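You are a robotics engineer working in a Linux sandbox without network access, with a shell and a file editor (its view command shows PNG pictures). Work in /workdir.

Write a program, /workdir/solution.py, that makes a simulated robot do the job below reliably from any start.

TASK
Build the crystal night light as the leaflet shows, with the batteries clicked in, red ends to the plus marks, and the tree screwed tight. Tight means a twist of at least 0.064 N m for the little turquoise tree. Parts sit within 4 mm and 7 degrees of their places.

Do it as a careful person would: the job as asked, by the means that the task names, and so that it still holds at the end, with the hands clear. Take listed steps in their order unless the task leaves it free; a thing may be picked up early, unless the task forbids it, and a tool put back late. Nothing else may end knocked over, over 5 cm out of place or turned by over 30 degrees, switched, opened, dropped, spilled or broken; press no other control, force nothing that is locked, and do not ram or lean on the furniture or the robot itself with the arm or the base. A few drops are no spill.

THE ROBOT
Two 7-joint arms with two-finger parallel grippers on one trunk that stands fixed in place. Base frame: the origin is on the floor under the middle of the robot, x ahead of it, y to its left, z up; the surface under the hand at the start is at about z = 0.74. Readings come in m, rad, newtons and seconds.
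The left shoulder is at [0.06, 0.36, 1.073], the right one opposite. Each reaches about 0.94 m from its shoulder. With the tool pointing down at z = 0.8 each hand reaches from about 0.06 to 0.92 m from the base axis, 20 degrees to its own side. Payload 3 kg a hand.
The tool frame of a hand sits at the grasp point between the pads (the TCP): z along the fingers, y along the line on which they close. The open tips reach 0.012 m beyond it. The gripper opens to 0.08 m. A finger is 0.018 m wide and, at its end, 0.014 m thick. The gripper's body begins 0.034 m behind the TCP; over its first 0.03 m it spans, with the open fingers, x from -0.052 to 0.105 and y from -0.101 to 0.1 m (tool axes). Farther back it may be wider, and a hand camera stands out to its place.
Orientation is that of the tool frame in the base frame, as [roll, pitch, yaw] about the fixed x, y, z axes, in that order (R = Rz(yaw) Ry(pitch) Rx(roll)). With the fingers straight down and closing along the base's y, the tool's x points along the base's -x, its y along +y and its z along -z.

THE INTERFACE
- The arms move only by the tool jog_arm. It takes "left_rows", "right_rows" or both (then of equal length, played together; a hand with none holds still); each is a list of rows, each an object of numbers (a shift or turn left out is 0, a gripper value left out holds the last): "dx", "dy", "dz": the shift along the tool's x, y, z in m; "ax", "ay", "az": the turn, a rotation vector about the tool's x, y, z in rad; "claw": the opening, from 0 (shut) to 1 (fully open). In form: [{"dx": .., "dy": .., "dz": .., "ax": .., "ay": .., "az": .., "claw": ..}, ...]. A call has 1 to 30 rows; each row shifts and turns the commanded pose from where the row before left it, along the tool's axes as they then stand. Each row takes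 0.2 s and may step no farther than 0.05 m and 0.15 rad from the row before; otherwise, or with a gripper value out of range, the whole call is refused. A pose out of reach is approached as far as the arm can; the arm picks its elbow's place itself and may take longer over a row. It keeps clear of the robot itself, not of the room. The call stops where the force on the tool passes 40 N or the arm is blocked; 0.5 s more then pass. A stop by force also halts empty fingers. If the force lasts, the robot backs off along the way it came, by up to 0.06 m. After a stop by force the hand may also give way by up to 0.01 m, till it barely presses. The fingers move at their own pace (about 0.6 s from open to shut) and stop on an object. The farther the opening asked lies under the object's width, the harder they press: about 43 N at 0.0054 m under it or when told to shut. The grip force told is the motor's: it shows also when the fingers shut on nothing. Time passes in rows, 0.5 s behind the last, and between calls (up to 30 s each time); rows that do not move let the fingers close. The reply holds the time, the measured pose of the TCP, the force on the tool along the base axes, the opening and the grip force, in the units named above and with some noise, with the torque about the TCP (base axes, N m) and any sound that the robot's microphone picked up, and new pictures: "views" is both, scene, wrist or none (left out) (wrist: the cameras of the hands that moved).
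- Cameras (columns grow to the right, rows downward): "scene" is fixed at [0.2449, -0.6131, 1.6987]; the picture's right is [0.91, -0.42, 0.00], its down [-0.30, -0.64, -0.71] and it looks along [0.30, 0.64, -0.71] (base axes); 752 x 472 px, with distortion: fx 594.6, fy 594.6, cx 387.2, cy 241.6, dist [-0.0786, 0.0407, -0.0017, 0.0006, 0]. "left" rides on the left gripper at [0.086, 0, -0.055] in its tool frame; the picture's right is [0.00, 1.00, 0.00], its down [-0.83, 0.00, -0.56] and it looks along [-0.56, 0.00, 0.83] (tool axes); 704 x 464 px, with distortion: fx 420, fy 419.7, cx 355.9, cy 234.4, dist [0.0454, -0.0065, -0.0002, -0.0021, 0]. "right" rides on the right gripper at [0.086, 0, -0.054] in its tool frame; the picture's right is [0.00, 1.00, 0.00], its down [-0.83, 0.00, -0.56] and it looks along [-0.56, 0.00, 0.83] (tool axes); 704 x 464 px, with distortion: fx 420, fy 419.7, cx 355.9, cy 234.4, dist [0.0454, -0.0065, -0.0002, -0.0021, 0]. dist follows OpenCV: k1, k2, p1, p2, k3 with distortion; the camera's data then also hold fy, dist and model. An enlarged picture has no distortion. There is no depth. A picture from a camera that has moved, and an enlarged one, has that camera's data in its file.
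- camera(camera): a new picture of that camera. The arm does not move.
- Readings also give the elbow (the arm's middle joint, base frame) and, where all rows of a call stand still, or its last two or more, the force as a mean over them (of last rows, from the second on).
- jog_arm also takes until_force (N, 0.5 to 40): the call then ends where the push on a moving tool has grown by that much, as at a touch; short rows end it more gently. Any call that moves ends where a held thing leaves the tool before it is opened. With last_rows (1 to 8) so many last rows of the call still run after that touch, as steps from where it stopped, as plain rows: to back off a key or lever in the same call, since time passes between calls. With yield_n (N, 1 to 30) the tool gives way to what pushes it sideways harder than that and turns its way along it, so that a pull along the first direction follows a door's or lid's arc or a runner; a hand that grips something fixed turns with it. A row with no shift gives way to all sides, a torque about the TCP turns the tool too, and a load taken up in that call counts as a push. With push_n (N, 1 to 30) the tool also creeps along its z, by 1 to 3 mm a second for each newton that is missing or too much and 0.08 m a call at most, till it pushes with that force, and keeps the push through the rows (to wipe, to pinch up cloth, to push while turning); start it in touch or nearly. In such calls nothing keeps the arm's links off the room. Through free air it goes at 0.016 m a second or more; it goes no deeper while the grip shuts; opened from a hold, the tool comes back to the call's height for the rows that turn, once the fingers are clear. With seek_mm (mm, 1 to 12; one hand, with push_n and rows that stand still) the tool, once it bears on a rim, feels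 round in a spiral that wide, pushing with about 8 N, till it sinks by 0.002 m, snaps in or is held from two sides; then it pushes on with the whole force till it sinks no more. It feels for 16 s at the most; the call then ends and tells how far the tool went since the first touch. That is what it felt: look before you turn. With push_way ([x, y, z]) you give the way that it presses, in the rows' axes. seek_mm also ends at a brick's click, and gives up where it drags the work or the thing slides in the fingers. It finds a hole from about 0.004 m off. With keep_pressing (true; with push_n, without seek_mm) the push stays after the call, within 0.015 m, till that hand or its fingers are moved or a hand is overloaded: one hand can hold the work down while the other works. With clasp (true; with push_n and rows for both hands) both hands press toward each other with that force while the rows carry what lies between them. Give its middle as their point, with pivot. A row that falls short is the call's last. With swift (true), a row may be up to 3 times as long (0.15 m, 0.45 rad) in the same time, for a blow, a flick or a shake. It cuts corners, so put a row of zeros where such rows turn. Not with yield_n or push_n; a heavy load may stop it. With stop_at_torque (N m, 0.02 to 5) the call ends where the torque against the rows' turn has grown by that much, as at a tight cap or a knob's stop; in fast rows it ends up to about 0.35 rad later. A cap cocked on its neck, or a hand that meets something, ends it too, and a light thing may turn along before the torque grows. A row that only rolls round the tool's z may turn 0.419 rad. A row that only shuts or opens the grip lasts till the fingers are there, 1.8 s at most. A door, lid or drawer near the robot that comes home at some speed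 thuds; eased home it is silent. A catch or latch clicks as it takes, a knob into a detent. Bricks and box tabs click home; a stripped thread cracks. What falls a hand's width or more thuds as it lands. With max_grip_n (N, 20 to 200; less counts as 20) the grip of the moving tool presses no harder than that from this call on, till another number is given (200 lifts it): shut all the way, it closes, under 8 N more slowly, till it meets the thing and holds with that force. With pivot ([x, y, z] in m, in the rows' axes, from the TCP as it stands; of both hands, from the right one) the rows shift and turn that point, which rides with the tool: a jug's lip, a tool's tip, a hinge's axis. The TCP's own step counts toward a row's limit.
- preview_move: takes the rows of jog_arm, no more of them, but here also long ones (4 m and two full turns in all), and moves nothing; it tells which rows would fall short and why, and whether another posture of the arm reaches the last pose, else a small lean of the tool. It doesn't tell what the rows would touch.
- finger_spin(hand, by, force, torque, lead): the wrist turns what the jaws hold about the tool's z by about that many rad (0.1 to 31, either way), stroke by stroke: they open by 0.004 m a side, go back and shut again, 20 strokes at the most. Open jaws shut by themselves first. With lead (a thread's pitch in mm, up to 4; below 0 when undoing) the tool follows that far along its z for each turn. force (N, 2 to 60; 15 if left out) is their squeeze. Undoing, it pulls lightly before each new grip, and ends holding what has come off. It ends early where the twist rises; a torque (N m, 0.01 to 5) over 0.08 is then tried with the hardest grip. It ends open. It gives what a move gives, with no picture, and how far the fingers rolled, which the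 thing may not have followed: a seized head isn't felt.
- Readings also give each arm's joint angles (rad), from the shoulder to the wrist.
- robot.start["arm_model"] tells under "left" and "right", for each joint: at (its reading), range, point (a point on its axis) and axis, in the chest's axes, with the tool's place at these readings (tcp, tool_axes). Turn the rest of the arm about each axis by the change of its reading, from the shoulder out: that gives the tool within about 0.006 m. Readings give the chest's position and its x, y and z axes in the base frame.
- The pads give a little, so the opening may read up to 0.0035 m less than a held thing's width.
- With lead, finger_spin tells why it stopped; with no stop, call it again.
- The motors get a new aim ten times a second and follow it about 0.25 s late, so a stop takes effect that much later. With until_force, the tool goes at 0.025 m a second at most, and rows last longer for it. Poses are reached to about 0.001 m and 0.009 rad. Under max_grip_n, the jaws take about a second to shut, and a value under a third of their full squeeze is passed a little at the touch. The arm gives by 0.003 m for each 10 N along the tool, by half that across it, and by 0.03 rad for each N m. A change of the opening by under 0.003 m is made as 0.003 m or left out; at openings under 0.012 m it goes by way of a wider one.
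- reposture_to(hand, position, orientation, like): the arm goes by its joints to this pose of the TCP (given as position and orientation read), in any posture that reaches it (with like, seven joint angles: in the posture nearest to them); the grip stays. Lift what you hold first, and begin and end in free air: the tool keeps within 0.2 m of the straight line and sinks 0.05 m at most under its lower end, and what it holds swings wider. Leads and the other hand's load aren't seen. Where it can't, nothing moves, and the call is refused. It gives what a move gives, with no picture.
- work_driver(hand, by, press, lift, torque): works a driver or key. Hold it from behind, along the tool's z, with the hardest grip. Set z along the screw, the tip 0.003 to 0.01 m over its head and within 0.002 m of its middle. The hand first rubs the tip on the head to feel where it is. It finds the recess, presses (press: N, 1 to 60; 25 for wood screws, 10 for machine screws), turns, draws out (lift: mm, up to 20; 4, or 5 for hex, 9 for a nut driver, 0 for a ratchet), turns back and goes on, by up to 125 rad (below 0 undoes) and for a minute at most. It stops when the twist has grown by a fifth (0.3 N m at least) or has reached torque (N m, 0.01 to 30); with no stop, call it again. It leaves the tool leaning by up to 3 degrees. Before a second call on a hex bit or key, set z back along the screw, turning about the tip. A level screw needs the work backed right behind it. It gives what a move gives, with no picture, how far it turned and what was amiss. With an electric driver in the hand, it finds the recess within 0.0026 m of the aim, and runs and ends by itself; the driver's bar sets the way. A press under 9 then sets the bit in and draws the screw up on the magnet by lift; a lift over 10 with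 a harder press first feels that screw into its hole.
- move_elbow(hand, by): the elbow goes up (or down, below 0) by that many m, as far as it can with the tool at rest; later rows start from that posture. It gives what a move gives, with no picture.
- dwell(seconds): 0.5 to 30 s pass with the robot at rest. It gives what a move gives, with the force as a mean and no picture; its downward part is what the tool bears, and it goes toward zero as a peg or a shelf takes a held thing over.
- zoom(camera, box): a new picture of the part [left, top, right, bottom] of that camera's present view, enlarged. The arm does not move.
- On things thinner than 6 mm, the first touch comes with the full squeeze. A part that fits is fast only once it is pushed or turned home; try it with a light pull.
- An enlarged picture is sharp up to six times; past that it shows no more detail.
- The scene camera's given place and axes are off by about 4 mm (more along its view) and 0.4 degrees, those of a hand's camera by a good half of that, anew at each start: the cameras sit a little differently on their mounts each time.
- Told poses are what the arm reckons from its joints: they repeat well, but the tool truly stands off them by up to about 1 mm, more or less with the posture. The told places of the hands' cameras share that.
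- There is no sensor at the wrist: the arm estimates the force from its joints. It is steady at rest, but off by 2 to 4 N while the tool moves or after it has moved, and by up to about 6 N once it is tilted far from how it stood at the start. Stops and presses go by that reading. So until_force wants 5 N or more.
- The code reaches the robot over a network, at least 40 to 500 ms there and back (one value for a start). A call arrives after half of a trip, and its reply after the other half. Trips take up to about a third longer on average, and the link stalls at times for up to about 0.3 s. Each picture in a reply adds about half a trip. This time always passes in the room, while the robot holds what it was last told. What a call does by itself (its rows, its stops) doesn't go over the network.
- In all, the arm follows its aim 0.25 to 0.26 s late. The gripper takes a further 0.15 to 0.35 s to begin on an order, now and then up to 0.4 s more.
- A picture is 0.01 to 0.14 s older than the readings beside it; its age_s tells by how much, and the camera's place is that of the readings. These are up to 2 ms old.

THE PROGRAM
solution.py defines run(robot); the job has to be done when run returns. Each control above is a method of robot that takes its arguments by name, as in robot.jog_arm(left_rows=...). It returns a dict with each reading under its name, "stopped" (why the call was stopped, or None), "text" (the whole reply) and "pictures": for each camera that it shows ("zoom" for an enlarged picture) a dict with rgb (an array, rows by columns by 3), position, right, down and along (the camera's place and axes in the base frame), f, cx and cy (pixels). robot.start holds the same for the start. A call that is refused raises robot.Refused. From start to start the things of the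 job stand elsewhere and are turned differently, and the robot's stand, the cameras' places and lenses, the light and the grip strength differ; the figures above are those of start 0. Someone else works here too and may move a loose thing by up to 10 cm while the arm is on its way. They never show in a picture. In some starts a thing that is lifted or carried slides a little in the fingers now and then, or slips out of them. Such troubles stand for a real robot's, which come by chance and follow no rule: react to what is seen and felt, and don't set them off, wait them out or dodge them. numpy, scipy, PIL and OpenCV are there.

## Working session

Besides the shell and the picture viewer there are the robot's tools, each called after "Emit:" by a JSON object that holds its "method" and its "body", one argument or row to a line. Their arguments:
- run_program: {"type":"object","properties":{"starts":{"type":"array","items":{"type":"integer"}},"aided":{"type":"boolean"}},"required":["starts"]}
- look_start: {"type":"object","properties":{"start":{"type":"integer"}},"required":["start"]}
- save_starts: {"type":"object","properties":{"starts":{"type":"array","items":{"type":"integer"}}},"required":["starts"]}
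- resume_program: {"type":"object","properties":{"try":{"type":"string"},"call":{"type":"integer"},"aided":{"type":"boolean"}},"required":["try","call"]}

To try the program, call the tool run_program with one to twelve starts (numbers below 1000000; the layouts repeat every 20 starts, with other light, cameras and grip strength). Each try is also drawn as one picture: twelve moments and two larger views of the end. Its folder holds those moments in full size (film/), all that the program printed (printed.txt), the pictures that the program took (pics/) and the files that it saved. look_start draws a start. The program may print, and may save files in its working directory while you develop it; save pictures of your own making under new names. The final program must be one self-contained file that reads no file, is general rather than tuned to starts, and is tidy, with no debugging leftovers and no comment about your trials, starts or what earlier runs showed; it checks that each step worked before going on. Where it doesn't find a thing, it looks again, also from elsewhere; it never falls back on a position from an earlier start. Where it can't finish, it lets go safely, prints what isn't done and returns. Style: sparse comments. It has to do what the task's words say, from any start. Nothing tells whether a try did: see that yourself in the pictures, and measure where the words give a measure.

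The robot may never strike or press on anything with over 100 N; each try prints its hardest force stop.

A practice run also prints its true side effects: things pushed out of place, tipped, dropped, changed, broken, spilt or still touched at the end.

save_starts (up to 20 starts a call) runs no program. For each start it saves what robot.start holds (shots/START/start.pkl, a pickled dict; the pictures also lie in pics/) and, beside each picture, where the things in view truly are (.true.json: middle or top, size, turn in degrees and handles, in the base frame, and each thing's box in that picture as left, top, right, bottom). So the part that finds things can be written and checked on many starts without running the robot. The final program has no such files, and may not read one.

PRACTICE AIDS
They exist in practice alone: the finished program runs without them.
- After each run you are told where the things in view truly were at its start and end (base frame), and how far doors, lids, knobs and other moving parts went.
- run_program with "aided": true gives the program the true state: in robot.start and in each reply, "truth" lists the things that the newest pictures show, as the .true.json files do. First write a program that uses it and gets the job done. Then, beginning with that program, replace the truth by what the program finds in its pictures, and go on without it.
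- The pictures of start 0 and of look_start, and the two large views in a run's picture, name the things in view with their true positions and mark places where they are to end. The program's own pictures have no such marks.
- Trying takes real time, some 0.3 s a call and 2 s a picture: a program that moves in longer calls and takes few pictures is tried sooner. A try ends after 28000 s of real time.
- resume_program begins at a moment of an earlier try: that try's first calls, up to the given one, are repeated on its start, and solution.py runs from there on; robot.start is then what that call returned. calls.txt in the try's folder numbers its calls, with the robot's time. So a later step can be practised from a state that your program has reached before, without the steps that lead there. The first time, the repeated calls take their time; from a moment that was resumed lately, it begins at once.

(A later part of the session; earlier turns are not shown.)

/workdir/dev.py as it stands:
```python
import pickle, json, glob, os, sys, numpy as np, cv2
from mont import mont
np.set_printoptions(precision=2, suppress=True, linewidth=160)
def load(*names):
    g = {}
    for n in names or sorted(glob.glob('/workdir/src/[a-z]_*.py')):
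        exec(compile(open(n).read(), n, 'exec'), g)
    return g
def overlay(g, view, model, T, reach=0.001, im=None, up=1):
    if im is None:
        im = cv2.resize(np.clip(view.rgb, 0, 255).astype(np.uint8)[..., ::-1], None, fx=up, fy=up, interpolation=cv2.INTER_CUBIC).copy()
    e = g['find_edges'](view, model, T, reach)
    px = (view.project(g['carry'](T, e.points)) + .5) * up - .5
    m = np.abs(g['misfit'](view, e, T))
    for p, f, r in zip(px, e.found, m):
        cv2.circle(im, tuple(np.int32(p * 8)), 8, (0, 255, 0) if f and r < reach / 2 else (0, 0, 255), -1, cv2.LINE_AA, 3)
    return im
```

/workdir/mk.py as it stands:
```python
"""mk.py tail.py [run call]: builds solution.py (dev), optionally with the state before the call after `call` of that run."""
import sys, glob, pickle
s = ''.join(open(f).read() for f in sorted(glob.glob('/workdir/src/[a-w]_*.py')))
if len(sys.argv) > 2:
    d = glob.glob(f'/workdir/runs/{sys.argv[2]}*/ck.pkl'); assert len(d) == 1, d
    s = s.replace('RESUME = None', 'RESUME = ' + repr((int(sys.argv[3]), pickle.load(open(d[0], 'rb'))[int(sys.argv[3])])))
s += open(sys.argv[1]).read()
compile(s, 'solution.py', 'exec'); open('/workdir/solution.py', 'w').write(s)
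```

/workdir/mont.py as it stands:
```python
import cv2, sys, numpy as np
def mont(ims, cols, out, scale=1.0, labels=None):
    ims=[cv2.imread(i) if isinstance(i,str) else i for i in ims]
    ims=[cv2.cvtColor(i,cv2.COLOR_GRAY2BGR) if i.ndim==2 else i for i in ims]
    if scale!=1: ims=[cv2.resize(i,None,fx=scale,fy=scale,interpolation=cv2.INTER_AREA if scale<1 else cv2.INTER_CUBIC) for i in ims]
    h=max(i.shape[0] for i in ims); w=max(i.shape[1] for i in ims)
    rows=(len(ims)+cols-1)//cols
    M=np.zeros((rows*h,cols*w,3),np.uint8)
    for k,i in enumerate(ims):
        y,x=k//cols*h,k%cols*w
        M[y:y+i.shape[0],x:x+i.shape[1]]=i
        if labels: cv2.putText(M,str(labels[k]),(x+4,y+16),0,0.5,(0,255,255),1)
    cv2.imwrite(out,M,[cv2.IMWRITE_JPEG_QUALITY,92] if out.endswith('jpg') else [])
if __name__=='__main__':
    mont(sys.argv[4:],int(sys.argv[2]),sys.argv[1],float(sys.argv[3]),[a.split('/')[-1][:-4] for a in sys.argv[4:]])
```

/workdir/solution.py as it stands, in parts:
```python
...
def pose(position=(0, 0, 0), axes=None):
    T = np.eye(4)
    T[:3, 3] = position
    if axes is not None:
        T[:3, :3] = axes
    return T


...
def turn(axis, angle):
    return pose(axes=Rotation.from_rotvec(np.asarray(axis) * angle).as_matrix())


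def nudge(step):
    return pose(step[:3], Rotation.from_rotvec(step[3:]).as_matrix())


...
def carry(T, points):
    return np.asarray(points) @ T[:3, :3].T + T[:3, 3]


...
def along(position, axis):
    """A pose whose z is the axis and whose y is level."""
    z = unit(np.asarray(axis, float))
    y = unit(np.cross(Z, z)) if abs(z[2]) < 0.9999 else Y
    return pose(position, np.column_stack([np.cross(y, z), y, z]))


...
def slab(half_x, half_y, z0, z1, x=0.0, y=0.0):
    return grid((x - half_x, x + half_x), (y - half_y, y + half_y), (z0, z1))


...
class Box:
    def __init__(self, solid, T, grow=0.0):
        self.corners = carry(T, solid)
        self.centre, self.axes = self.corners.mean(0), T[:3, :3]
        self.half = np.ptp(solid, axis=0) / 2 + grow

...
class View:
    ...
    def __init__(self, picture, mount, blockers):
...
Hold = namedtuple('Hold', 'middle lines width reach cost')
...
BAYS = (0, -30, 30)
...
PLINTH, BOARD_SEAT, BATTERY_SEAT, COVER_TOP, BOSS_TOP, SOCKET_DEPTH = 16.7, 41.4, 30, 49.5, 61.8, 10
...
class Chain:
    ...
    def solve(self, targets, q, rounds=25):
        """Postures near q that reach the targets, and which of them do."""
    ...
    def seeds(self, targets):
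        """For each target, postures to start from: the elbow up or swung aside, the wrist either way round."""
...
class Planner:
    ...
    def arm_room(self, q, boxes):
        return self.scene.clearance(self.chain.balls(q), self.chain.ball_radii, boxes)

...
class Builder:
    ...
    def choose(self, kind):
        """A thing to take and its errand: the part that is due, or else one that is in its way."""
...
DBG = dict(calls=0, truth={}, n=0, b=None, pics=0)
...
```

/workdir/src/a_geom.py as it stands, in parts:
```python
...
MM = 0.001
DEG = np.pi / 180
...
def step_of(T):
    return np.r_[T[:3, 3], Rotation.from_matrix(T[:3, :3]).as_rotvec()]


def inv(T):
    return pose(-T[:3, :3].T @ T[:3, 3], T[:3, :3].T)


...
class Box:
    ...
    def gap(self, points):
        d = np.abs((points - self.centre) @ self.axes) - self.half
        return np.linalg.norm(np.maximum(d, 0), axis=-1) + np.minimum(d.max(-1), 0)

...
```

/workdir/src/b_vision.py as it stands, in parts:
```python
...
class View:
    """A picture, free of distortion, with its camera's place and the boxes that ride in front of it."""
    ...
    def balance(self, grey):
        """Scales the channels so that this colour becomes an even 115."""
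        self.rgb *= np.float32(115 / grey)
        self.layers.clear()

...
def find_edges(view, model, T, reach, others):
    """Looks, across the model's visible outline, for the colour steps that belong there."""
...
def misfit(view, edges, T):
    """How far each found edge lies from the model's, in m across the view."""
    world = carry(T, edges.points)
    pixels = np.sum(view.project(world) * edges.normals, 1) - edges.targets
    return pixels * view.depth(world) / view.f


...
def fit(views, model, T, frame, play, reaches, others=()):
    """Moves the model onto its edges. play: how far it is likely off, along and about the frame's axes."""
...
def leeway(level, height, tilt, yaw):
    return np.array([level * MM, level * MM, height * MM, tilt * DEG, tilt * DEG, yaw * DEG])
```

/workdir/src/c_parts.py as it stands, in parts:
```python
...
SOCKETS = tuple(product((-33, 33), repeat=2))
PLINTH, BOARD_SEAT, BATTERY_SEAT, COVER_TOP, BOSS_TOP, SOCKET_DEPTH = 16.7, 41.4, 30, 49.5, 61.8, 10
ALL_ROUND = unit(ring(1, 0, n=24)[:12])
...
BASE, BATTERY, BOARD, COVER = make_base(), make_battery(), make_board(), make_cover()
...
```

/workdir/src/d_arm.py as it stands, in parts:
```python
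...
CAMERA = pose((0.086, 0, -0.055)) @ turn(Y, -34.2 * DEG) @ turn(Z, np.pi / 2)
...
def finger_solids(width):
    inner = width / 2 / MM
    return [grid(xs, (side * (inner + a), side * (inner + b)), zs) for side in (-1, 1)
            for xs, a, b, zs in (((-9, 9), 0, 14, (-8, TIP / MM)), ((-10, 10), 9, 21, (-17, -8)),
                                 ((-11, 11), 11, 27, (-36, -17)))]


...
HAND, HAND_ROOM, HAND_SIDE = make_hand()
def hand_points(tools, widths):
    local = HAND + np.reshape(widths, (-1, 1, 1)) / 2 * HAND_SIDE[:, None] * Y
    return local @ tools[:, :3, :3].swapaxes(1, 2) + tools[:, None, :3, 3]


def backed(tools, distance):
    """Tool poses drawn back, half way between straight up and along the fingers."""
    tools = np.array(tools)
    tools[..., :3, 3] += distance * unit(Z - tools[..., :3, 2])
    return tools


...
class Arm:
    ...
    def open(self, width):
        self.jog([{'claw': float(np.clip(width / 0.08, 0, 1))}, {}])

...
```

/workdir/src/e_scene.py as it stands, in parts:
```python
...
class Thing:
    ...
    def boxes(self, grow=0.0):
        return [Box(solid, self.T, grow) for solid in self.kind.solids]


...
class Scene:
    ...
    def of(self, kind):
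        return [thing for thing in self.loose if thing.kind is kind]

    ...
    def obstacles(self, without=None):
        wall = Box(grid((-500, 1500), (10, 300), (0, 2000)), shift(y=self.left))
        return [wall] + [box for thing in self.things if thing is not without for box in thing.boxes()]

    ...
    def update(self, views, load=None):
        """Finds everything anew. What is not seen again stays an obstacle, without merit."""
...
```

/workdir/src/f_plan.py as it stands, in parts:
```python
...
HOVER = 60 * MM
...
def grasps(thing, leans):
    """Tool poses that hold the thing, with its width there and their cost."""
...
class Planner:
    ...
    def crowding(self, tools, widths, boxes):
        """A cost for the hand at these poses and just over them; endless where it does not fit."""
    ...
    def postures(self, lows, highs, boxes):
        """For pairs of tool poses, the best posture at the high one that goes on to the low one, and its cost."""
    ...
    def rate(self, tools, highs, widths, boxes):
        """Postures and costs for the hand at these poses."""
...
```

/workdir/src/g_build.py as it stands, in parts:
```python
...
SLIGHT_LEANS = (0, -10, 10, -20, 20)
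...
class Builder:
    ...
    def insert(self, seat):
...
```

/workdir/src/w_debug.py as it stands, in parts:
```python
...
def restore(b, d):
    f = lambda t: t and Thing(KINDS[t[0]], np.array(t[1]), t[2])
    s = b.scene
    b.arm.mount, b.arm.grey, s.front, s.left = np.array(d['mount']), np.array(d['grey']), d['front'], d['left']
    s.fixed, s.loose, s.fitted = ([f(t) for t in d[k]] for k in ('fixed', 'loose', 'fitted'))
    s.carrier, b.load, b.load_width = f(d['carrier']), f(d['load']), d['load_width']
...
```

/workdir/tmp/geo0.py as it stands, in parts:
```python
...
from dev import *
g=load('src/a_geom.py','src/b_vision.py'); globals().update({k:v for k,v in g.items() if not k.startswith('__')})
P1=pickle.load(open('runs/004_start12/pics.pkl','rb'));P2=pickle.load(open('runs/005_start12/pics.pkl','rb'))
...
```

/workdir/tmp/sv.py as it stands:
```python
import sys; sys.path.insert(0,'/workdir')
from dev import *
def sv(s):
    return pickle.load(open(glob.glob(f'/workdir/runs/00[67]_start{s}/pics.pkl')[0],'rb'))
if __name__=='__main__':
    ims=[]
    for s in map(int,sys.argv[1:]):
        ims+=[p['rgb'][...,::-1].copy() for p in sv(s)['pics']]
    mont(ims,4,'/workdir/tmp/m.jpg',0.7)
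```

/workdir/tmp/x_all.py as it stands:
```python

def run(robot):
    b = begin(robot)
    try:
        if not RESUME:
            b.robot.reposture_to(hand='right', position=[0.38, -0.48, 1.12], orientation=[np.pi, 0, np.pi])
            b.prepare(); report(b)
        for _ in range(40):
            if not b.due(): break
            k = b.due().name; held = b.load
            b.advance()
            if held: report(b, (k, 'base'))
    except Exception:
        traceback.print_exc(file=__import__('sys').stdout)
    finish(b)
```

Emit:
{"method": "run_program", "body": {
  "starts": [12],
  "aided": true
}}

```text
start 12: the program ran to its end; ended at 159 s after 85 calls; force stops 0; side effects: none; picture: runs/010_start12/film.png
truly, at the start (base frame, m): weighted lamp base middle [0.503, 0.209, 0.764], turned -14.0 degrees; green lamp board middle [0.434, 0.375, 0.746], turned 174.0 degrees; lamp cover middle [0.565, 0.373, 0.775], turned -97.0 degrees; rose quartz crystal middle [0.486, -0.075, 0.759], turned -115.0 degrees; rose quartz crystal middle [0.704, 0.175, 0.759], turned 77.0 degrees; rose quartz crystal middle [0.499, 0.082, 0.759], turned -88.0 degrees; rose quartz crystal middle [0.481, -0.132, 0.759], turned 62.0 degrees; clear case middle [0.768, 0.422, 0.822], turned 44.0 degrees; blue battery middle [0.613, -0.09, 0.747], turned -153.0 degrees; blue battery middle [0.684, -0.091, 0.747], turned 7.0 degrees; blue battery middle [0.65, 0.258, 0.747], turned 143.0 degrees; little turquoise tree middle [0.669, 0.088, 0.761], turned -125.0 degrees; green sign middle [0.681, -0.265, 0.779], turned -90.0 degrees; stand shelf middle [0.612, -0.265, 0.758], turned -90.0 degrees; shelf rest middle [0.561, -0.265, 0.754], turned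 -90.0 degrees; stand shelf middle [0.534, -0.265, 0.758], turned -90.0 degrees
truly, at the end (base frame, m): weighted lamp base middle [0.503, 0.21, 0.764], turned -14.0 degrees; green lamp board middle [0.434, 0.375, 0.746], turned 174.0 degrees; lamp cover middle [0.565, 0.373, 0.775], turned -97.0 degrees; rose quartz crystal middle [0.486, -0.075, 0.759], turned -115.0 degrees; rose quartz crystal middle [0.704, 0.175, 0.759], turned 77.0 degrees; rose quartz crystal middle [0.499, 0.082, 0.759], turned -88.0 degrees; rose quartz crystal middle [0.481, -0.132, 0.759], turned 62.0 degrees; clear case middle [0.768, 0.422, 0.822], turned 44.0 degrees; blue battery middle [0.496, 0.181, 0.771], turned -14.0 degrees; blue battery middle [0.684, -0.091, 0.747], turned 7.0 degrees; blue battery middle [0.503, 0.21, 0.771], turned -15.0 degrees; little turquoise tree middle [0.669, 0.088, 0.761], turned -125.0 degrees; battery rest middle [0.476, 0.025, 0.748], turned -90.0 degrees; crystal block middle [0.606, 0.0, 0.748], turned -90.0 degrees; leaflet middle [0.87, 0.104, 0.873], turned -94.0 degrees; walnut stand base middle [0.583, -0.5, 0.749], turned -90.0 degrees
g=18   
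  84 t=158 jog 2  p=[501.  179.5 838.5] F=[-0.8 -1.5  0.6] w=40.0 g=0   
  85 t=159 jog 1 views=wrist p=[501.  179.5 838.6] F=[-0.8 -1.4  0.4] w=40.0 g=0   
[85] seated battery 0.92 [-0.14  1.22  1.76  0.58  2.3  -0.37]
     battery m=0.88 [685.  -89.9 747.2] yaw 7.6 lean 90.0 err [1.  1.1 0.2] yaw 7.0 tilt 0
     base m=0.62 [503.9 210.1 764. ] yaw -14.0 lean 0.0 err [0.9 0.1 0. ] yaw -14.0 tilt 0
     battery m=1.00 [503.9 210.1 770. ] yaw -14.0 lean 90.0 err [ 0.9  0.1 -1. ] yaw -15.0 tilt 8
     battery m=1.00 [496.6 181.  770. ] yaw -14.0 lean 90.0 err [ 0.6  0.  -1. ] yaw -14.0 tilt 93
Traceback (most recent call last):
  File "solution.py", line 1488, in run
    b.advance()
    ~~~~~~~~~^^
  File "solution.py", line 1406, in advance
    self.take(*self.choose(self.due()))
               ~~~~~~~~~~~^^^^^^^^^^^^
  File "solution.py", line 1269, in choose
    raise Trouble(f'the hand cannot get at the {kind.name}')
<run_path>.Trouble: the hand cannot get at the battery



.................................................................................................................................................................................................................................................................................................................................................................................................................................................................................................................................................................................................................................................................................................................................................................................................................................................................................................................................................................................................................................................................................................................................................................................................................................................................................................................................................................................................................................................................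...........................................................................................
```

```bash
cd /workdir; grep -v '^\.\.\.' runs/010_start12/printed.txt | cut -c1-170 | sed -n '22,125p'
```

```text
  22 t=45 jog 1 views=wrist p=[506.1 211.9 915.1] F=[ 0.8 -0.4  1.7] w=80.0 g=0   
[22] calibration [ 0.88  0.24  3.08  0.83 -0.94 -1.61  0.82 -1.15  0.    0.    0.    0.31] [0.79 0.93 0.89 0.94]
     leaflet m=0.68 [869.6 105.4 854. ] yaw -3.9 lean 20.0 
     stand m=0.79 [ 560.2 -265.2  772. ] yaw -0.0 lean 0.0 
     block m=0.93 [606.9   1.  748.5] yaw -0.0 lean 0.0 err [0.9 1.  0.5] yaw -90.0 tilt 0
     rest m=0.65 [477.   26.2 748. ] yaw -0.1 lean 0.0 err [1.  1.2 0. ] yaw -90.0 tilt 0
     cover m=0.87 [565.9 373.5 775.5] yaw 83.4 lean 0.0 err [0.9 0.5 0.5] yaw -97.0 tilt 0
     case m=0.79 [768.8 423.3 822. ] yaw 44.2 lean 0.0 err [0.8 1.3 0. ] yaw 44.0 tilt 0
     board m=0.72 [435.  376.  745.9] yaw 174.1 lean 0.0 err [ 1.   1.  -0.1] yaw 174.0 tilt 0
     tree m=0.51 [668.7  87.2 760.9] yaw 123.6 lean 75.3 err [-0.3 -0.8 -0.1] yaw -125.0 tilt 76
     battery m=0.89 [650.7 259.  747.2] yaw 142.1 lean 90.0 err [0.7 1.  0.2] yaw 143.0 tilt 0
     battery m=0.88 [685.  -89.9 747.2] yaw 7.6 lean 90.0 err [1.  1.1 0.2] yaw 7.0 tilt 0
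     battery m=0.83 [613.4 -89.3 747.2] yaw -153.2 lean 90.0 err [0.4 0.7 0.2] yaw -153.0 tilt 97
     crystal m=0.86 [705.  176.  758.8] yaw 41.3 lean 0.0 err [ 1.   1.  -0.2] yaw 77.0 tilt 0
     crystal m=0.80 [500.4  82.5 758.8] yaw 18.7 lean 0.0 err [ 1.4  0.5 -0.2] yaw -88.0 tilt 0
     crystal m=0.71 [487.8 -73.8 758.8] yaw 80.5 lean 0.0 err [ 1.8  1.2 -0.2] yaw -115.0 tilt 0
     crystal m=0.59 [ 482.  -132.   758.7] yaw 39.7 lean 0.0 err [ 1.  -0.  -0.3] yaw 62.0 tilt 0
     base m=0.62 [503.9 210.2 764. ] yaw -14.0 lean 0.0 err [0.9 1.2 0. ] yaw -14.0 tilt 0
[22] == take battery 2.1 [650.66 258.96 747.16] lean 0 0.0143 0.0303
  23 t=56 rep 0  p=[650.8 259.7 813.4] F=[-0.4 -0.4  0.1] w=80.0 g=0   
  24 t=58 jog 2  p=[650.7 259.3 813.5] F=[-0.1 -0.4  0.1] w=30.4 g=0   
  25 t=58 jog 1 views=wrist p=[650.7 259.3 813.5] F=[-0.3 -0.7  0.2] w=30.4 g=0   
[25] inspect battery False [0.93] [-0.35  0.54  0.    0.    0.    0.42]
  26 t=60 jog 6  p=[650.5 259.1 780.6] F=[ 0.  -1.3  1.1] w=30.4 g=0   
  27 t=61 jog 1 views=wrist p=[650.3 259.2 780.2] F=[-0.1 -1.2  0.8] w=30.4 g=0   
[27] inspect battery False [0.91] [-0.02 -0.04  0.    0.    0.   -0.06]
  28 t=63 jog 4 until=9 p=[650.6 259.2 769.7] F=[ 0.5 -0.1  2.8] w=30.4 g=0   
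  29 t=65 jog 7 until=9 p=[650.1 260.1 753.5] F=[-1.6 -0.5  2.9] w=30.4 g=0   
  30 t=67 jog 3 max_g=60 p=[650.1 260.1 753.5] F=[-1.3 -0.3  2.9] w=13.6 g=24   
  31 t=68 jog 4  p=[649.5 260.1 768.4] F=[-0.9 -1.   1.2] w=13.6 g=24   
  32 t=69 jog 2  p=[649.6 260.2 793.8] F=[-0.5  0.5  0. ] w=13.6 g=24   
  33 t=70 jog 1 views=wrist p=[649.5 260.1 793.5] F=[-0.5  0.4  0. ] w=13.6 g=23   
[33] load battery 0.7 [ 0.08  0.06  0.   -0.01 -0.07  0.15]
  34 t=74 rep 0  p=[542.3 220.9 828.8] F=[ 2.5 -0.3  1.4] w=13.6 g=24   
  35 t=75 rep 0  p=[504.5 210.3 813.9] F=[ 3.1 -1.3  1.2] w=13.6 g=24   
  36 t=76 jog 1 views=wrist p=[504.2 210.2 813.7] F=[ 1.6 -1.   1.5] w=13.6 g=24   
[36] load battery 0.93 [-0.13 -0.44  0.3   0.05 -0.54 -1.13]
[36] carrier 0.81 [-0.09 -0.36  0.    0.    0.    0.05]
  37 t=78 jog 3  p=[504.3 209.3 797.2] F=[-0.6 -0.9  2.5] w=13.6 g=24   
  38 t=78 jog 1 views=wrist p=[504.4 209.4 797.2] F=[-0.3 -0.8  2.4] w=13.6 g=24   
[38] load battery 0.93 [-0.   -0.1   0.45  0.01 -0.72 -0.22]
[38] carrier 0.8 [ 0.04 -0.09  0.    0.    0.    0.07]
  39 t=80 jog 3 until=7 p=[503.8 209.  793.9] F=[1.8 0.7 1.8] w=13.6 g=24   
[39] height [-0.5  -0.19 16.81]
  40 t=81 jog 3 until=7 p=[505.1 208.9 791.7] F=[-0.3  0.3  1. ] w=13.6 g=24   
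[40] height [ 0.8  -0.29 14.61]
  41 t=84 jog 13 until=7 p=[503.6 209.  781.2] F=[ 0.6 -0.5  0.9] w=13.6 g=25  row 11: touch 
[41] height [-0.7  -0.19  4.11]
  42 t=87 jog 12 push_=15 p=[504.1 208.9 777. ] F=[-4.9  1.3 15.3] w=13.6 g=24   heard: snap
[42] height [-0.2  -0.29 -0.09]
  43 t=88 jog 2  p=[504. 209. 777.] F=[0.1 0.4 1.8] w=18.4 g=0   
  44 t=90 jog 5  p=[504.5 209.4 792.3] F=[ 1.  -0.3  0.7] w=18.4 g=0   
  45 t=91 jog 3  p=[502.6 209.1 837. ] F=[1.8 0.4 0.5] w=18.4 g=0   
  46 t=93 jog 3 max_g=40 p=[502.5 209.1 837. ] F=[1.7 0.1 0.3] w=0.0 g=19   
  47 t=94 jog 3  p=[503.4 210.2 803.9] F=[ 1.1 -1.1  2.7] w=0.0 g=19   
  48 t=97 jog 12 until=7 p=[504.1 209.9 790.8] F=[0.5 0.4 3.8] w=0.0 g=19   
[48] top [0.56 0.08 1.34]
  49 t=100 jog 12 push_=30 p=[504.3 209.9 790.3] F=[-6.9  3.3 31.7] w=0.0 g=19   
[49] top [0.76 0.08 0.84]
  50 t=102 jog 4  p=[503.6 210.3 829.2] F=[0.  0.3 0.6] w=0.0 g=19   
  51 t=102 jog 1  p=[503.2 209.2 839. ] F=[-0.5 -1.3  0.4] w=0.0 g=19   
  52 t=104 jog 2  p=[503.2 209.3 839. ] F=[-0.7 -1.2  0.9] w=40.0 g=0   
  53 t=105 jog 1 views=wrist p=[503.2 209.3 839. ] F=[-0.8 -1.3  0.9] w=40.0 g=0   
[53] seated battery 0.91 [ 1.02 -0.11  1.76 -0.29 -1.11 -1.12]
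     battery m=0.88 [685.  -89.9 747.2] yaw 7.6 lean 90.0 err [1.  1.1 0.2] yaw 7.0 tilt 0
     battery m=0.83 [613.4 -89.3 747.2] yaw -153.2 lean 90.0 err [0.4 0.7 0.2] yaw -153.0 tilt 97
     base m=0.62 [503.9 209.8 764. ] yaw -13.9 lean 0.0 err [0.9 0.8 0. ] yaw -14.0 tilt 0
     battery m=1.00 [503.9 209.8 770. ] yaw -13.9 lean 90.0 err [ 0.9  0.8 -1. ] yaw -15.0 tilt 1
[53] == take battery 4.6 [613.36 -89.31 747.16] lean 20 0.0143 0.0303
  54 t=110 rep 0  p=[600.8 -95.1 814.3] F=[-1.  -0.3  1.5] w=40.0 g=0   
  55 t=111 jog 2  p=[601.5 -95.4 814.6] F=[0.3 0.8 0.2] w=30.0 g=0   
  56 t=112 jog 1 views=wrist p=[601.4 -95.3 814.6] F=[0.2 0.9 0.2] w=30.0 g=0   
[56] inspect battery False [0.89] [-0.02 -0.35  0.    0.    0.    0.27]
  57 t=114 jog 6  p=[605.6 -93.3 782.5] F=[ 0.  -1.2  1.8] w=30.0 g=0   
  58 t=115 jog 1 views=wrist p=[605.6 -92.9 782. ] F=[ 0.2 -1.5  2.1] w=30.0 g=0   
[58] inspect battery False [0.93] [0.3  0.17 0.   0.   0.   0.05]
  59 t=116 jog 4 until=9 p=[608.2 -92.4 771.9] F=[ 0.4 -1.9  2.3] w=30.0 g=0   
  60 t=118 jog 7 until=9 p=[611.7 -91.5 755.4] F=[ 0.2 -1.1  2. ] w=30.0 g=0   
  61 t=120 jog 3 max_g=60 p=[611.6 -91.5 755.5] F=[ 0.1 -1.1  2.4] w=13.2 g=24   
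  62 t=122 jog 4  p=[611.6 -91.  770.9] F=[-0.2 -1.2  0.8] w=13.2 g=24   
  63 t=123 jog 2  p=[611.2 -91.  795.6] F=[-0.2 -1.9 -0.9] w=13.2 g=24   
  64 t=124 jog 1 views=wrist p=[611.3 -91.1 795.5] F=[ 0.1 -2.  -0.7] w=13.2 g=24   
[64] load battery 0.91 [-0.66  0.04  0.71 -0.01 -0.29  0.1 ]
  65 t=126 rep 0  p=[582.4  64.4 832.1] F=[-0.9 -1.3  0.8] w=13.2 g=24   
  66 t=128 rep 0  p=[498.6 180.2 817.5] F=[-0.5 -1.2 -1. ] w=13.2 g=24   
  67 t=129 jog 1 views=wrist p=[498.8 180.  817.4] F=[-0.4 -0.8 -1.1] w=13.2 g=24   
[67] load battery 0.91 [-1.6   0.08 -0.35 -0.01 -0.58  0.03]
[67] carrier 0.95 [ 0.04  0.03  0.    0.    0.   -0.09]
  68 t=130 jog 3  p=[497.1 181.5 798.8] F=[-1.3 -2.4  1.1] w=13.2 g=24   
  69 t=131 jog 1  p=[497.4 179.4 800. ] F=[ 0.7 -0.1  0.3] w=13.2 g=24   
  70 t=132 jog 1 views=wrist p=[497.4 179.4 800. ] F=[0.4 0.  0.2] w=13.2 g=24   
[70] load battery 0.75 [-0.19  0.03 -0.19 -0.   -0.39 -0.06]
[70] carrier 0.96 [-0.05  0.31  0.    0.    0.   -0.01]
  71 t=133 jog 3 until=7 p=[497.4 180.4 796. ] F=[0.5 0.3 0.8] w=13.2 g=24   
[71] height [ 0.35 -0.37 16.63]
  72 t=135 jog 3 until=7 p=[496.7 180.8 793.6] F=[-0.7 -1.   1.3] w=13.2 g=24   
[72] height [-0.35  0.03 14.23]
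  73 t=137 jog 13 until=7 p=[497.1 180.3 784.7] F=[-0.6 -0.7  1.4] w=13.2 g=24  row 11: touch 
[73] height [ 0.05 -0.47  5.33]
  74 t=140 jog 12 push_=15 p=[497.2 180.  779.8] F=[-4.5 -1.5 15.1] w=13.2 g=24   heard: snap
[74] height [ 0.15 -0.77  0.43]
  75 t=142 jog 2  p=[497.2 180.  779.8] F=[ 0.2 -1.5  0.9] w=17.2 g=0   
  76 t=144 jog 5  p=[501.  180.  794.6] F=[ 1.3 -1.8  0.7] w=17.2 g=0   
  77 t=145 jog 3  p=[508.2 177.6 839.3] F=[ 0.4 -1.1 -0.1] w=17.2 g=0   
```

```bash
cd /workdir; sed -i 's/= 16.7, 41.4, 30, 49.5, 61.8, 10/= 16.7, 41.4, 30.8, 49.5, 61.8, 10/' src/c_parts.py; cat > tmp/ck.py <<'EOF'
import sys; sys.path.insert(0,'/workdir'); sys.path.insert(0,'/workdir/tmp')
from sv import *
import os
g=load(*sorted(glob.glob('/workdir/src/[a-w]_*.py'))); globals().update(g)
class R: pass
def state(run,call=None):
    f=glob.glob(f'/workdir/runs/{run}*/ck.pkl')[0]; ck=pickle.load(open(f,'rb'))
    r=R(); r.start=sv(int(f.split('start')[1].split('/')[0])%20)['start']; b=Builder(r); restore(b,ck[call or max(ck)]); return b
EOF
cd tmp; cat > q2.py <<'EOF'
from ck import *
b=state('010'); sc=b.scene; P=b.planner; t=sc.of(BATTERY)[0]; boxes=sc.obstacles(t)
tools,w,c=grasps(t,SLIGHT_LEANS); q,e=P.rate(tools,backed(tools,HOVER),w+.016,boxes); print('pick',np.isfinite(P.crowding(tools,w+.016,boxes)).sum(),np.isfinite(e).sum())
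pts=hand_points(tools[:1],w[:1])
for o in sc.things: print(o.kind.name,min((bx.gap(pts[0])-HAND_ROOM).min() for bx in o.boxes())*1000)
print(t.T, tools[0], P.postures(tools[:4],tools[:4],boxes))
EOF
OMP_NUM_THREADS=1 python q2.py; cd ../runs/010_start12; python ../../mont.py ../../tmp/m.jpg 2 0.8 ov_058* ov_064* ov_067* ov_070*
```

```text
pick 12 0
leaflet 37.79964698251273
stand -9.355448989670387
block 29.402423833245738
rest 112.61008977468212
cover 303.8696455558475
case 330.7356926030588
board 367.99220852608397
battery -0.15000000000001562
crystal 149.99462023749757
tree 45.95927218309872
crystal 87.78896066027647
crystal 93.67011576372059
crystal 153.82515000578485
base 158.5553376036178
battery 222.60834448469976
battery 203.4093351536247
[[ 0.  -0.1  1.   0.7]
 [ 0.   1.   0.1 -0.1]
 [-1.   0.   0.   0.7]
 [ 0.   0.   0.   1. ]] [[-1.  -0.1  0.   0.7]
 [-0.1  1.   0.  -0.1]
 [-0.   0.  -1.   0.8]
 [ 0.   0.   0.   1. ]] (array([[ 0.6,  1.2,  0. ,  1. , -0. ,  0.9,  0.8],
       [ 0.7,  1.1, -0.1,  1.2, -0.1,  0.7,  0.9],
       [ 0.6,  1.4,  0. ,  0.6,  0.1,  1.3,  0.7],
       [ 0.8,  1. , -0.2,  1.4, -0.3,  0.5,  1. ]]), array([1. , 0.8, 2.3, 0.8]))
```

View /workdir/tmp/m.jpg

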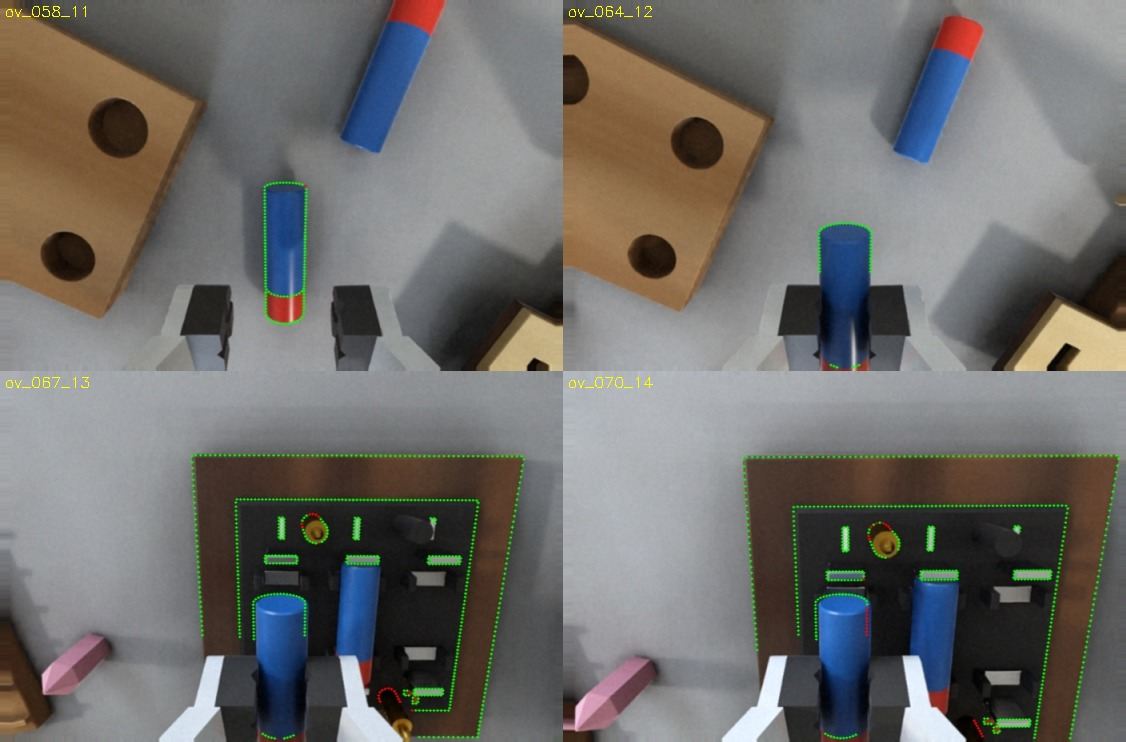

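```bash
cd /workdir/tmp; cat > q2.py <<'EOF'
from ck import *
for t in sv(12)['truth']:
    if any(k in t['name'] for k in ('sign','shelf','leaflet')): print({k:v for k,v in t.items() if k!='box'})
b=state('010'); sc=b.scene
for t in sc.fixed:
    for bx in t.boxes(): print(t.kind.name,bx.corners.min(0)*1000,bx.corners.max(0)*1000)
ims=[cv2.resize(cv2.imread(glob.glob(f'../runs/010_start12/ov_{n}*')[0])[260:464,280:430],None,fx=2.5,fy=2.5,interpolation=cv2.INTER_CUBIC) for n in ('064','067','070')]
p=sorted(glob.glob('../runs/010_start12/pics/*left.png')); print([x[-12:] for x in p])
ims2=cv2.imread(p[5]); 
mont(ims,3,'m.jpg',1); a=cv2.imread('m.jpg'); b_=np.hstack([cv2.imread(p[5]),cv2.imread(p[6])]); b_=cv2.resize(b_,(a.shape[1],int(b_.shape[0]*a.shape[1]/b_.shape[1]))); cv2.imwrite('m.jpg',np.vstack([a,b_]))
EOF
OMP_NUM_THREADS=1 python q2.py
```

```text
{'name': 'green sign', 'centre': [0.681, -0.265, 0.779], 'size': [0.194, 0.004, 0.05], 'yaw': -90.0, 'tilt': 0, 'foot_top_z': [0.754, 0.804]}
{'name': 'stand shelf', 'centre': [0.612, -0.265, 0.758], 'size': [0.194, 0.052, 0.009], 'yaw': -90.0, 'tilt': 0, 'foot_top_z': [0.754, 0.763]}
{'name': 'shelf rest', 'centre': [0.561, -0.265, 0.754], 'size': [0.136, 0.27, 0.028], 'yaw': -90.0, 'tilt': 0, 'foot_top_z': [0.74, 0.768]}
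{'name': 'stand shelf', 'centre': [0.534, -0.265, 0.758], 'size': [0.194, 0.052, 0.009], 'yaw': -90.0, 'tilt': 0, 'foot_top_z': [0.754, 0.763]}
{'name': 'stand shelf', 'centre': [0.456, -0.265, 0.758], 'size': [0.194, 0.052, 0.009], 'yaw': -90.0, 'tilt': 0, 'foot_top_z': [0.754, 0.763]}
{'name': 'stand shelf', 'centre': [0.534, -0.265, 0.758], 'size': [0.194, 0.052, 0.009], 'yaw': -90.0, 'tilt': 0, 'foot_top_z': [0.754, 0.763]}
{'name': 'stand shelf', 'centre': [0.456, -0.265, 0.758], 'size': [0.194, 0.052, 0.009], 'yaw': -90.0, 'tilt': 0, 'foot_top_z': [0.754, 0.763]}
{'name': 'stand shelf', 'centre': [0.534, -0.265, 0.758], 'size': [0.194, 0.052, 0.009], 'yaw': -90.0, 'tilt': 0, 'foot_top_z': [0.754, 0.763]}
{'name': 'stand shelf', 'centre': [0.456, -0.265, 0.758], 'size': [0.194, 0.052, 0.009], 'yaw': -90.0, 'tilt': 0, 'foot_top_z': [0.754, 0.763]}
{'name': 'leaflet', 'centre': [0.87, 0.104, 0.873], 'size': [0.42, 0.193, 0.265], 'yaw': -94.0, 'tilt': 0, 'foot_top_z': [0.74, 1.005]}
leaflet [ 758.9 -111.7  701.1] [ 980.2  322.5 1006.9]
stand [ 430.1 -362.2  740. ] [ 640.3 -168.1  763. ]
stand [ 674.1 -362.3  740. ] [ 690.3 -168.3  804. ]
['000_left.png', '003_left.png', '007_left.png', '010_left.png', '013_left.png', '015_left.png', '018_left.png', '021_left.png', '023_left.png', '026_left.png', '029_left.png', '033_left.png', '035_left.png', '043_left.png', '047_left.png', '049_left.png', '068_left.png', '072_left.png', '074_left.png', '082_left.png', '085_left.png', '089_left.png', '107_left.png']
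```

View /workdir/tmp/m.jpg

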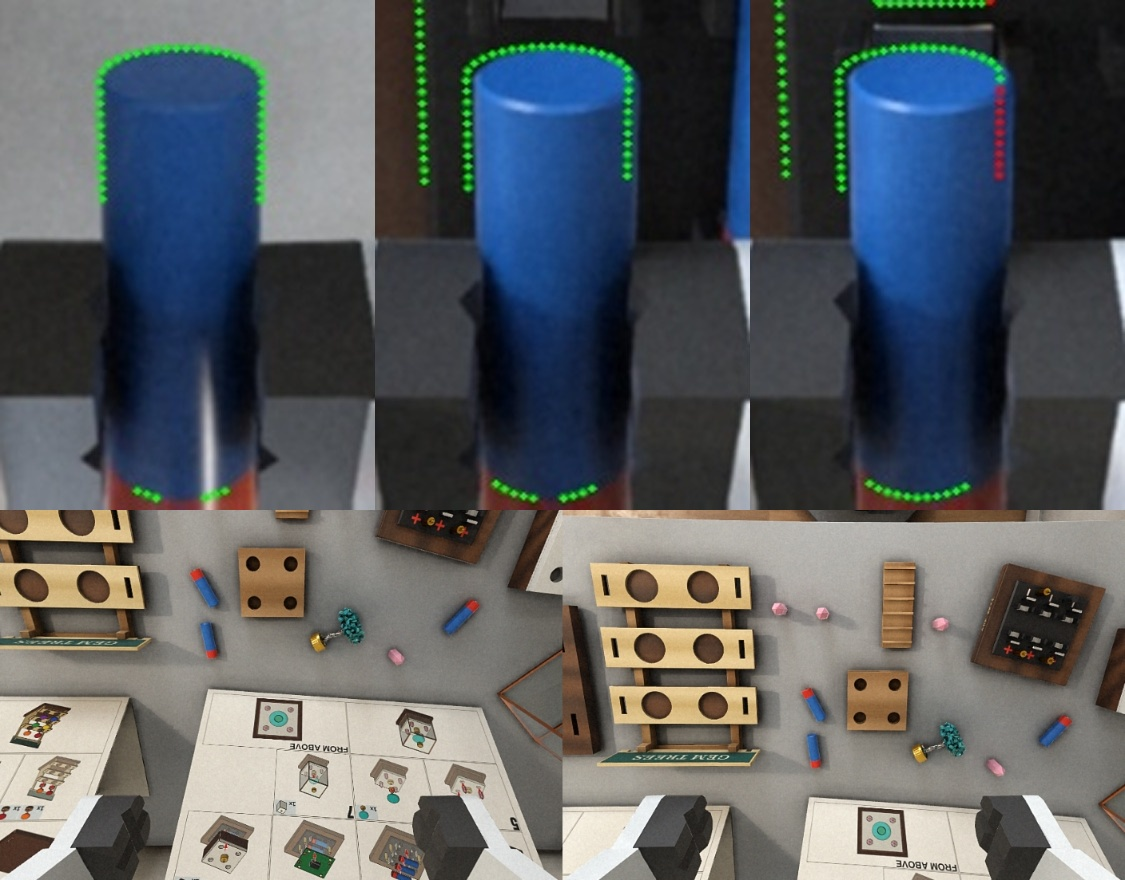

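```bash
cd /workdir/tmp; for n in 082 085 089; do cat ../runs/010_start12/pics/${n}_left.json | tr -d '\n ' | cut -c1-520; echo; done; cat >> ck.py <<'EOF'
def pic(run,n):
    f=glob.glob(f'/workdir/runs/{run}*/pics/{n:03d}_left.png')[0]; d=json.load(open(f[:-3]+'json')); d['rgb']=cv2.imread(f)[...,::-1]; return d
EOF
cat > q2.py <<'EOF'
from ck import *
np.set_printoptions(precision=2)
b=state('010',66)
for n in (82,85,89):
    p=pic('010',n); v=View(p,b.arm.mount,[]); tool=v.told@inv(CAMERA); v=View(p,b.arm.mount,[Box(s,tool,2*MM) for s in finger_solids(.0132)]); v.balance(b.arm.grey)
    T=tool@b.load.T
    play = np.array([3 * MM, 0.5 * MM, 1.5 * MM, 0.5 * DEG, 4 * DEG, 1.5 * DEG])
    for k in range(6):
        T2=fit([v],BATTERY.shapes,T,tool,play,(6,3,1.5,.8,.6)[:k]); e=find_edges(v,BATTERY.shapes,T2,.002,[]); m=misfit(v,e,T2)*1000
        print(n,k,step_of(inv(tool)@T2@inv(b.load.T))/leeway(1,1,1,1),len(m),'L %.2f R %.2f'%(np.median(m[e.normals[:,0]<-.9]),np.median(m[e.normals[:,0]>.9])))
EOF
OMP_NUM_THREADS=1 python q2.py
```

```text
{"position":[0.6673,-0.0624,0.8753],"right":[0.4547,-0.8906,0.0005],"down":[-0.8635,-0.4408,0.2451],"along":[-0.218,-0.1118,-0.9695],"f":420.0,"cx":355.9,"cy":234.4,"fy":419.7,"dist":[0.0454,-0.0065,-0.0002,-0.0021,0],"model":"radial","age_s":0.02}

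{"position":[0.4402,0.1952,0.8975],"right":[0.2392,0.971,0.0007],"down":[0.943,-0.2326,0.2382],"along":[0.2315,-0.0563,-0.9713],"f":420.0,"cx":355.9,"cy":234.4,"fy":419.7,"dist":[0.0454,-0.0065,-0.0002,-0.0021,0],"model":"radial","age_s":0.036}

{"position":[0.4396,0.1949,0.8812],"right":[0.2477,0.9688,0.0042],"down":[0.9426,-0.242,0.2303],"along":[0.2241,-0.053,-0.9731],"f":420.0,"cx":355.9,"cy":234.4,"fy":419.7,"dist":[0.0454,-0.0065,-0.0002,-0.0021,0],"model":"radial","age_s":0.039}

82 0 [ 0. -0.  0.  0.  0. -0.] 53 L 0.05 R -0.12
82 1 [-1.16  0.01 -0.41 -0.   -0.45  0.03] 50 L 0.01 R -0.13
82 2 [-1.2   0.03 -0.62 -0.01 -0.64  0.07] 50 L -0.01 R -0.09
82 3 [-1.    0.04 -0.87 -0.01 -0.81  0.11] 49 L -0.01 R -0.04
82 4 [-0.87  0.05 -1.   -0.02 -0.71  0.15] 50 L -0.00 R -0.01
82 5 [-1.18  0.05 -0.7  -0.02  0.03  0.16] 51 L -0.03 R -0.01
85 0 [ 0.  0. -0. -0. -0.  0.] 53 L -0.13 R -0.25
85 1 [-1.11  0.01 -0.42 -0.   -0.42  0.02] 50 L -0.15 R -0.26
85 2 [-1.12  0.02 -0.66 -0.   -0.53  0.04] 50 L -0.15 R -0.24
85 3 [-0.87  0.03 -0.99 -0.01 -0.5   0.04] 51 L -0.12 R -0.20
85 4 [-0.61  0.01 -1.31 -0.   -0.32  0.03] 48 L -0.06 R -0.19
85 5 [-1.29 -0.04 -0.55  0.01  0.35 -0.07] 49 L -0.03 R -0.34
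89 0 [ 0. -0. -0.  0.  0. -0.] 53 L -0.13 R -0.31
89 1 [-1.13  0.01 -0.42 -0.   -0.42  0.02] 50 L -0.15 R -0.32
89 2 [-1.14  0.02 -0.67 -0.   -0.53  0.03] 50 L -0.15 R -0.29
89 3 [-0.9   0.02 -0.99 -0.   -0.56  0.01] 51 L -0.11 R -0.27
89 4 [-0.68 -0.01 -1.22  0.   -0.71 -0.05] 48 L -0.03 R -0.30
89 5 [-1.26 -0.04 -0.59  0.01  0.1  -0.11] 51 L -0.03 R -0.40
```

```bash
cd /workdir
cat > sub.py <<'EOF'
def sub(f,a,b,n=1):
    f='/workdir/src/'+{'a':'a_geom','b':'b_vision','c':'c_parts','d':'d_arm','e':'e_scene','f':'f_plan','g':'g_build','w':'w_debug'}[f]+'.py'
    s=open(f).read(); assert a in s,(f,a); open(f,'w').write(s.replace(a,b,n))
EOF
python - <<'EOF'
from sub import sub
sub('b','''    def __init__(self, picture, mount, blockers):
        axes = np.column_stack([picture['right'], picture['down'], picture['along']])
        self.told = pose(picture['position'], Rotation.from_matrix(axes).as_matrix())
        self.T = self.told @ mount
''','''    def __init__(self, picture, tool, mount, blockers):
        self.tool = tool
        self.T = tool @ mount
''')
sub('b',"** -2 / (4 * scale) ** 2","** -2 / scale ** 2 * min(25 / len(e), 1)")
sub('d',"self.mount = np.eye(4)","self.mount = CAMERA")
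sub('d',"View(picture, self.mount,","View(picture, self.T, self.mount,")
sub('g',"view.T = view.told @ nudge(a[:6] * play[:6])","view.T = view.tool @ CAMERA @ nudge(a[:6] * play[:6])")
sub('g',"self.arm.mount = nudge(","self.arm.mount = CAMERA @ nudge(")
sub('c',"slab(8, 97, 0, 64, 147)","slab(4, 97, 0, 64, 147)")
sub('c',"    holds += [Hold((0, y, 0), [Z]","""    holds += [Hold((0, 0, z), [carry(turn(Z, roll * DEG), Y) for roll in (-10, 10)], 14.3, reach, 2 + abs(z) / 8 - reach / 2)
              for z in (0, -3, 3) for reach in (3, 1.8)]
    holds += [Hold((0, y, 0), [Z]""")
sub('c',"2 + abs(z) / 8 - reach / 2","4 + abs(z) / 8 - reach / 2")
sub('g',"seats = [along((0, y * MM, BATTERY_SEAT * MM), X) for y in BAYS]","seats = [along((0, y * MM, BATTERY_SEAT * MM), X) @ turn(Z, roll * DEG) for y in BAYS for roll in (0, -10, 10)]")
sub('g',"return free[:1] if kind is BATTERY and len(free) == 3 else free","return free[:3] if kind is BATTERY and len(free) == len(seats) else free")
sub('w',"            if r.get('truth')","""            if 'left' in r.get('pictures', {}) and DBG.get('cam'):
                p = r['pictures']['left']; T = pose(r['left_position'], Rotation.from_euler('xyz', r['left_orientation']).as_matrix()) @ CAMERA
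                C = pose(p['position'], Rotation.from_matrix(np.column_stack([p['right'], p['down'], p['along']])).as_matrix())
                print('   cam', step_of(inv(T) @ C) / MM, 'world', (C[:3, 3] - T[:3, 3]) / MM, step_of(C @ inv(T))[3:] / MM)
            if r.get('truth')""")
EOF
cd tmp; cat > q2.py <<'EOF'
from ck import *
b=state('010'); sc=b.scene; P=b.planner; t=sc.of(BATTERY)[0]; boxes=sc.obstacles(t)
tools,w,c=grasps(t,SLIGHT_LEANS); q,e=P.rate(tools,backed(tools,HOVER),w+.016,boxes); cr=P.crowding(tools,w+.016,boxes); print('pick',np.isfinite(cr).sum(),np.isfinite(e).sum())
for i in np.flatnonzero(np.isfinite(cr))[:60:3]:
    T=tools[i:i+1]; s=P.chain.seeds(T)[0]; q,ok=P.chain.solve(np.repeat(T,8,0),s)
    print(tools[i,:3,2],tools[i,:3,0],'%.1f %.1f %.1f'%(c[i],cr[i],e[i]),ok.sum(),(P.arm_room(q,boxes)*1000)[ok])
t0=time.time(); print(b.choose(BATTERY)[0],time.time()-t0)
EOF
OMP_NUM_THREADS=1 python q2.py
```

```text
pick 44 21
[-0.3 -0.  -0.9] [-0.9 -0.1  0.3] 0.0 1.3 inf 0 []
[-0.3 -0.  -0.9] [-0.9 -0.1  0.3] 1.4 1.6 inf 0 []
[-0.3 -0.  -0.9] [-0.9 -0.1  0.3] 1.4 0.9 inf 0 []
[-0.3 -0.  -0.9] [-0.9 -0.1  0.3] 1.5 0.9 inf 0 []
[-0.2 -0.  -1. ] [-1.  -0.1  0.2] 3.6 0.6 inf 0 []
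[-0.2 -0.  -1. ] [-1.  -0.1  0.2] 2.4 0.4 inf 0 []
[ 0.  0. -1.] [-1.  -0.1 -0. ] 4.5 0.7 2.0 7 [158.7 158.7 158.7 158.7 158.7 158.7 158.7]
[ 0.2 -0.1 -1. ] [-1.  -0.2 -0.2] 3.1 0.6 1.4 7 [132.2 133.9 127.8 135.4 134.2 134.  126.2]
[-0.3 -0.2 -0.9] [-0.9 -0.1  0.3] 3.1 0.9 inf 0 []
[ 0.4 -0.1 -0.9] [0.9 0.2 0.3] 3.1 0.9 1.7 7 [102.6 112.  102.1 112.9 112.8 103.1 102.8]
[-0.1 -0.2 -1. ] [-1.  -0.1  0.2] 3.5 0.6 1.7 7 [158.2 162.  153.8 163.5 162.1 161.6 151. ]
[-0.4  0.1 -0.9] [-0.9 -0.2  0.3] 3.5 2.0 inf 0 []
[ 0.  -0.2 -1. ] [-1.  -0.1 -0. ] 3.5 0.5 1.4 7 [146.4 149.9 143.4 151.5 150.1 149.7 142.1]
[ 0.4 -0.1 -0.9] [-0.9 -0.2 -0.3] 3.5 0.9 1.7 7 [102.7 112.1 102.1 112.9 112.2 112.2 103.8]
[ 0.2 -0.1 -1. ] [1.  0.2 0.2] 3.5 0.6 1.5 7 [132.2 133.9 127.9 135.4 135.2 127.  127.2]
Plan(cost=np.float64(6.287182832276818), grasp=array([[ 0. ,  0.2,  1. , -0. ],
       [-0. ,  1. , -0.2,  0. ],
       [-1. , -0. ,  0. ,  0. ],
       [ 0. ,  0. ,  0. ,  1. ]]), width=np.float64(0.0143), opening=np.float64(0.0303), posture=array([0.6, 0.9, 0.1, 1.3, 0.1, 0.8, 0.6])) 1.1872587203979492
```

```bash
cd /workdir; sed -i "s/^    b = begin(robot)$/    b = begin(robot); DBG['cam'] = 1/" tmp/x_all.py; python mk.py tmp/x_all.py; cat > lg.sh <<'EOF'
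#!/bin/bash
# lg.sh run [from to]: log without call lines unless range given
f=$(ls -d /workdir/runs/$1*/printed.txt)
for x in $f; do echo "## $x"
if [ -z "$2" ]; then grep -v '^\.\.\.' $x | grep -v '^$' | grep -vE '^  [0-9]+ t=' | cut -c1-200
else awk -v a=$2 -v b=$3 '/^  [0-9]+ t=/{n=$1} n>=a&&n<=b' $x | grep -v '^\.\.\.' | grep -v '^$' | cut -c1-${W:-420}; fi; done
EOF
chmod +x lg.sh
```

```text
(no output)
```

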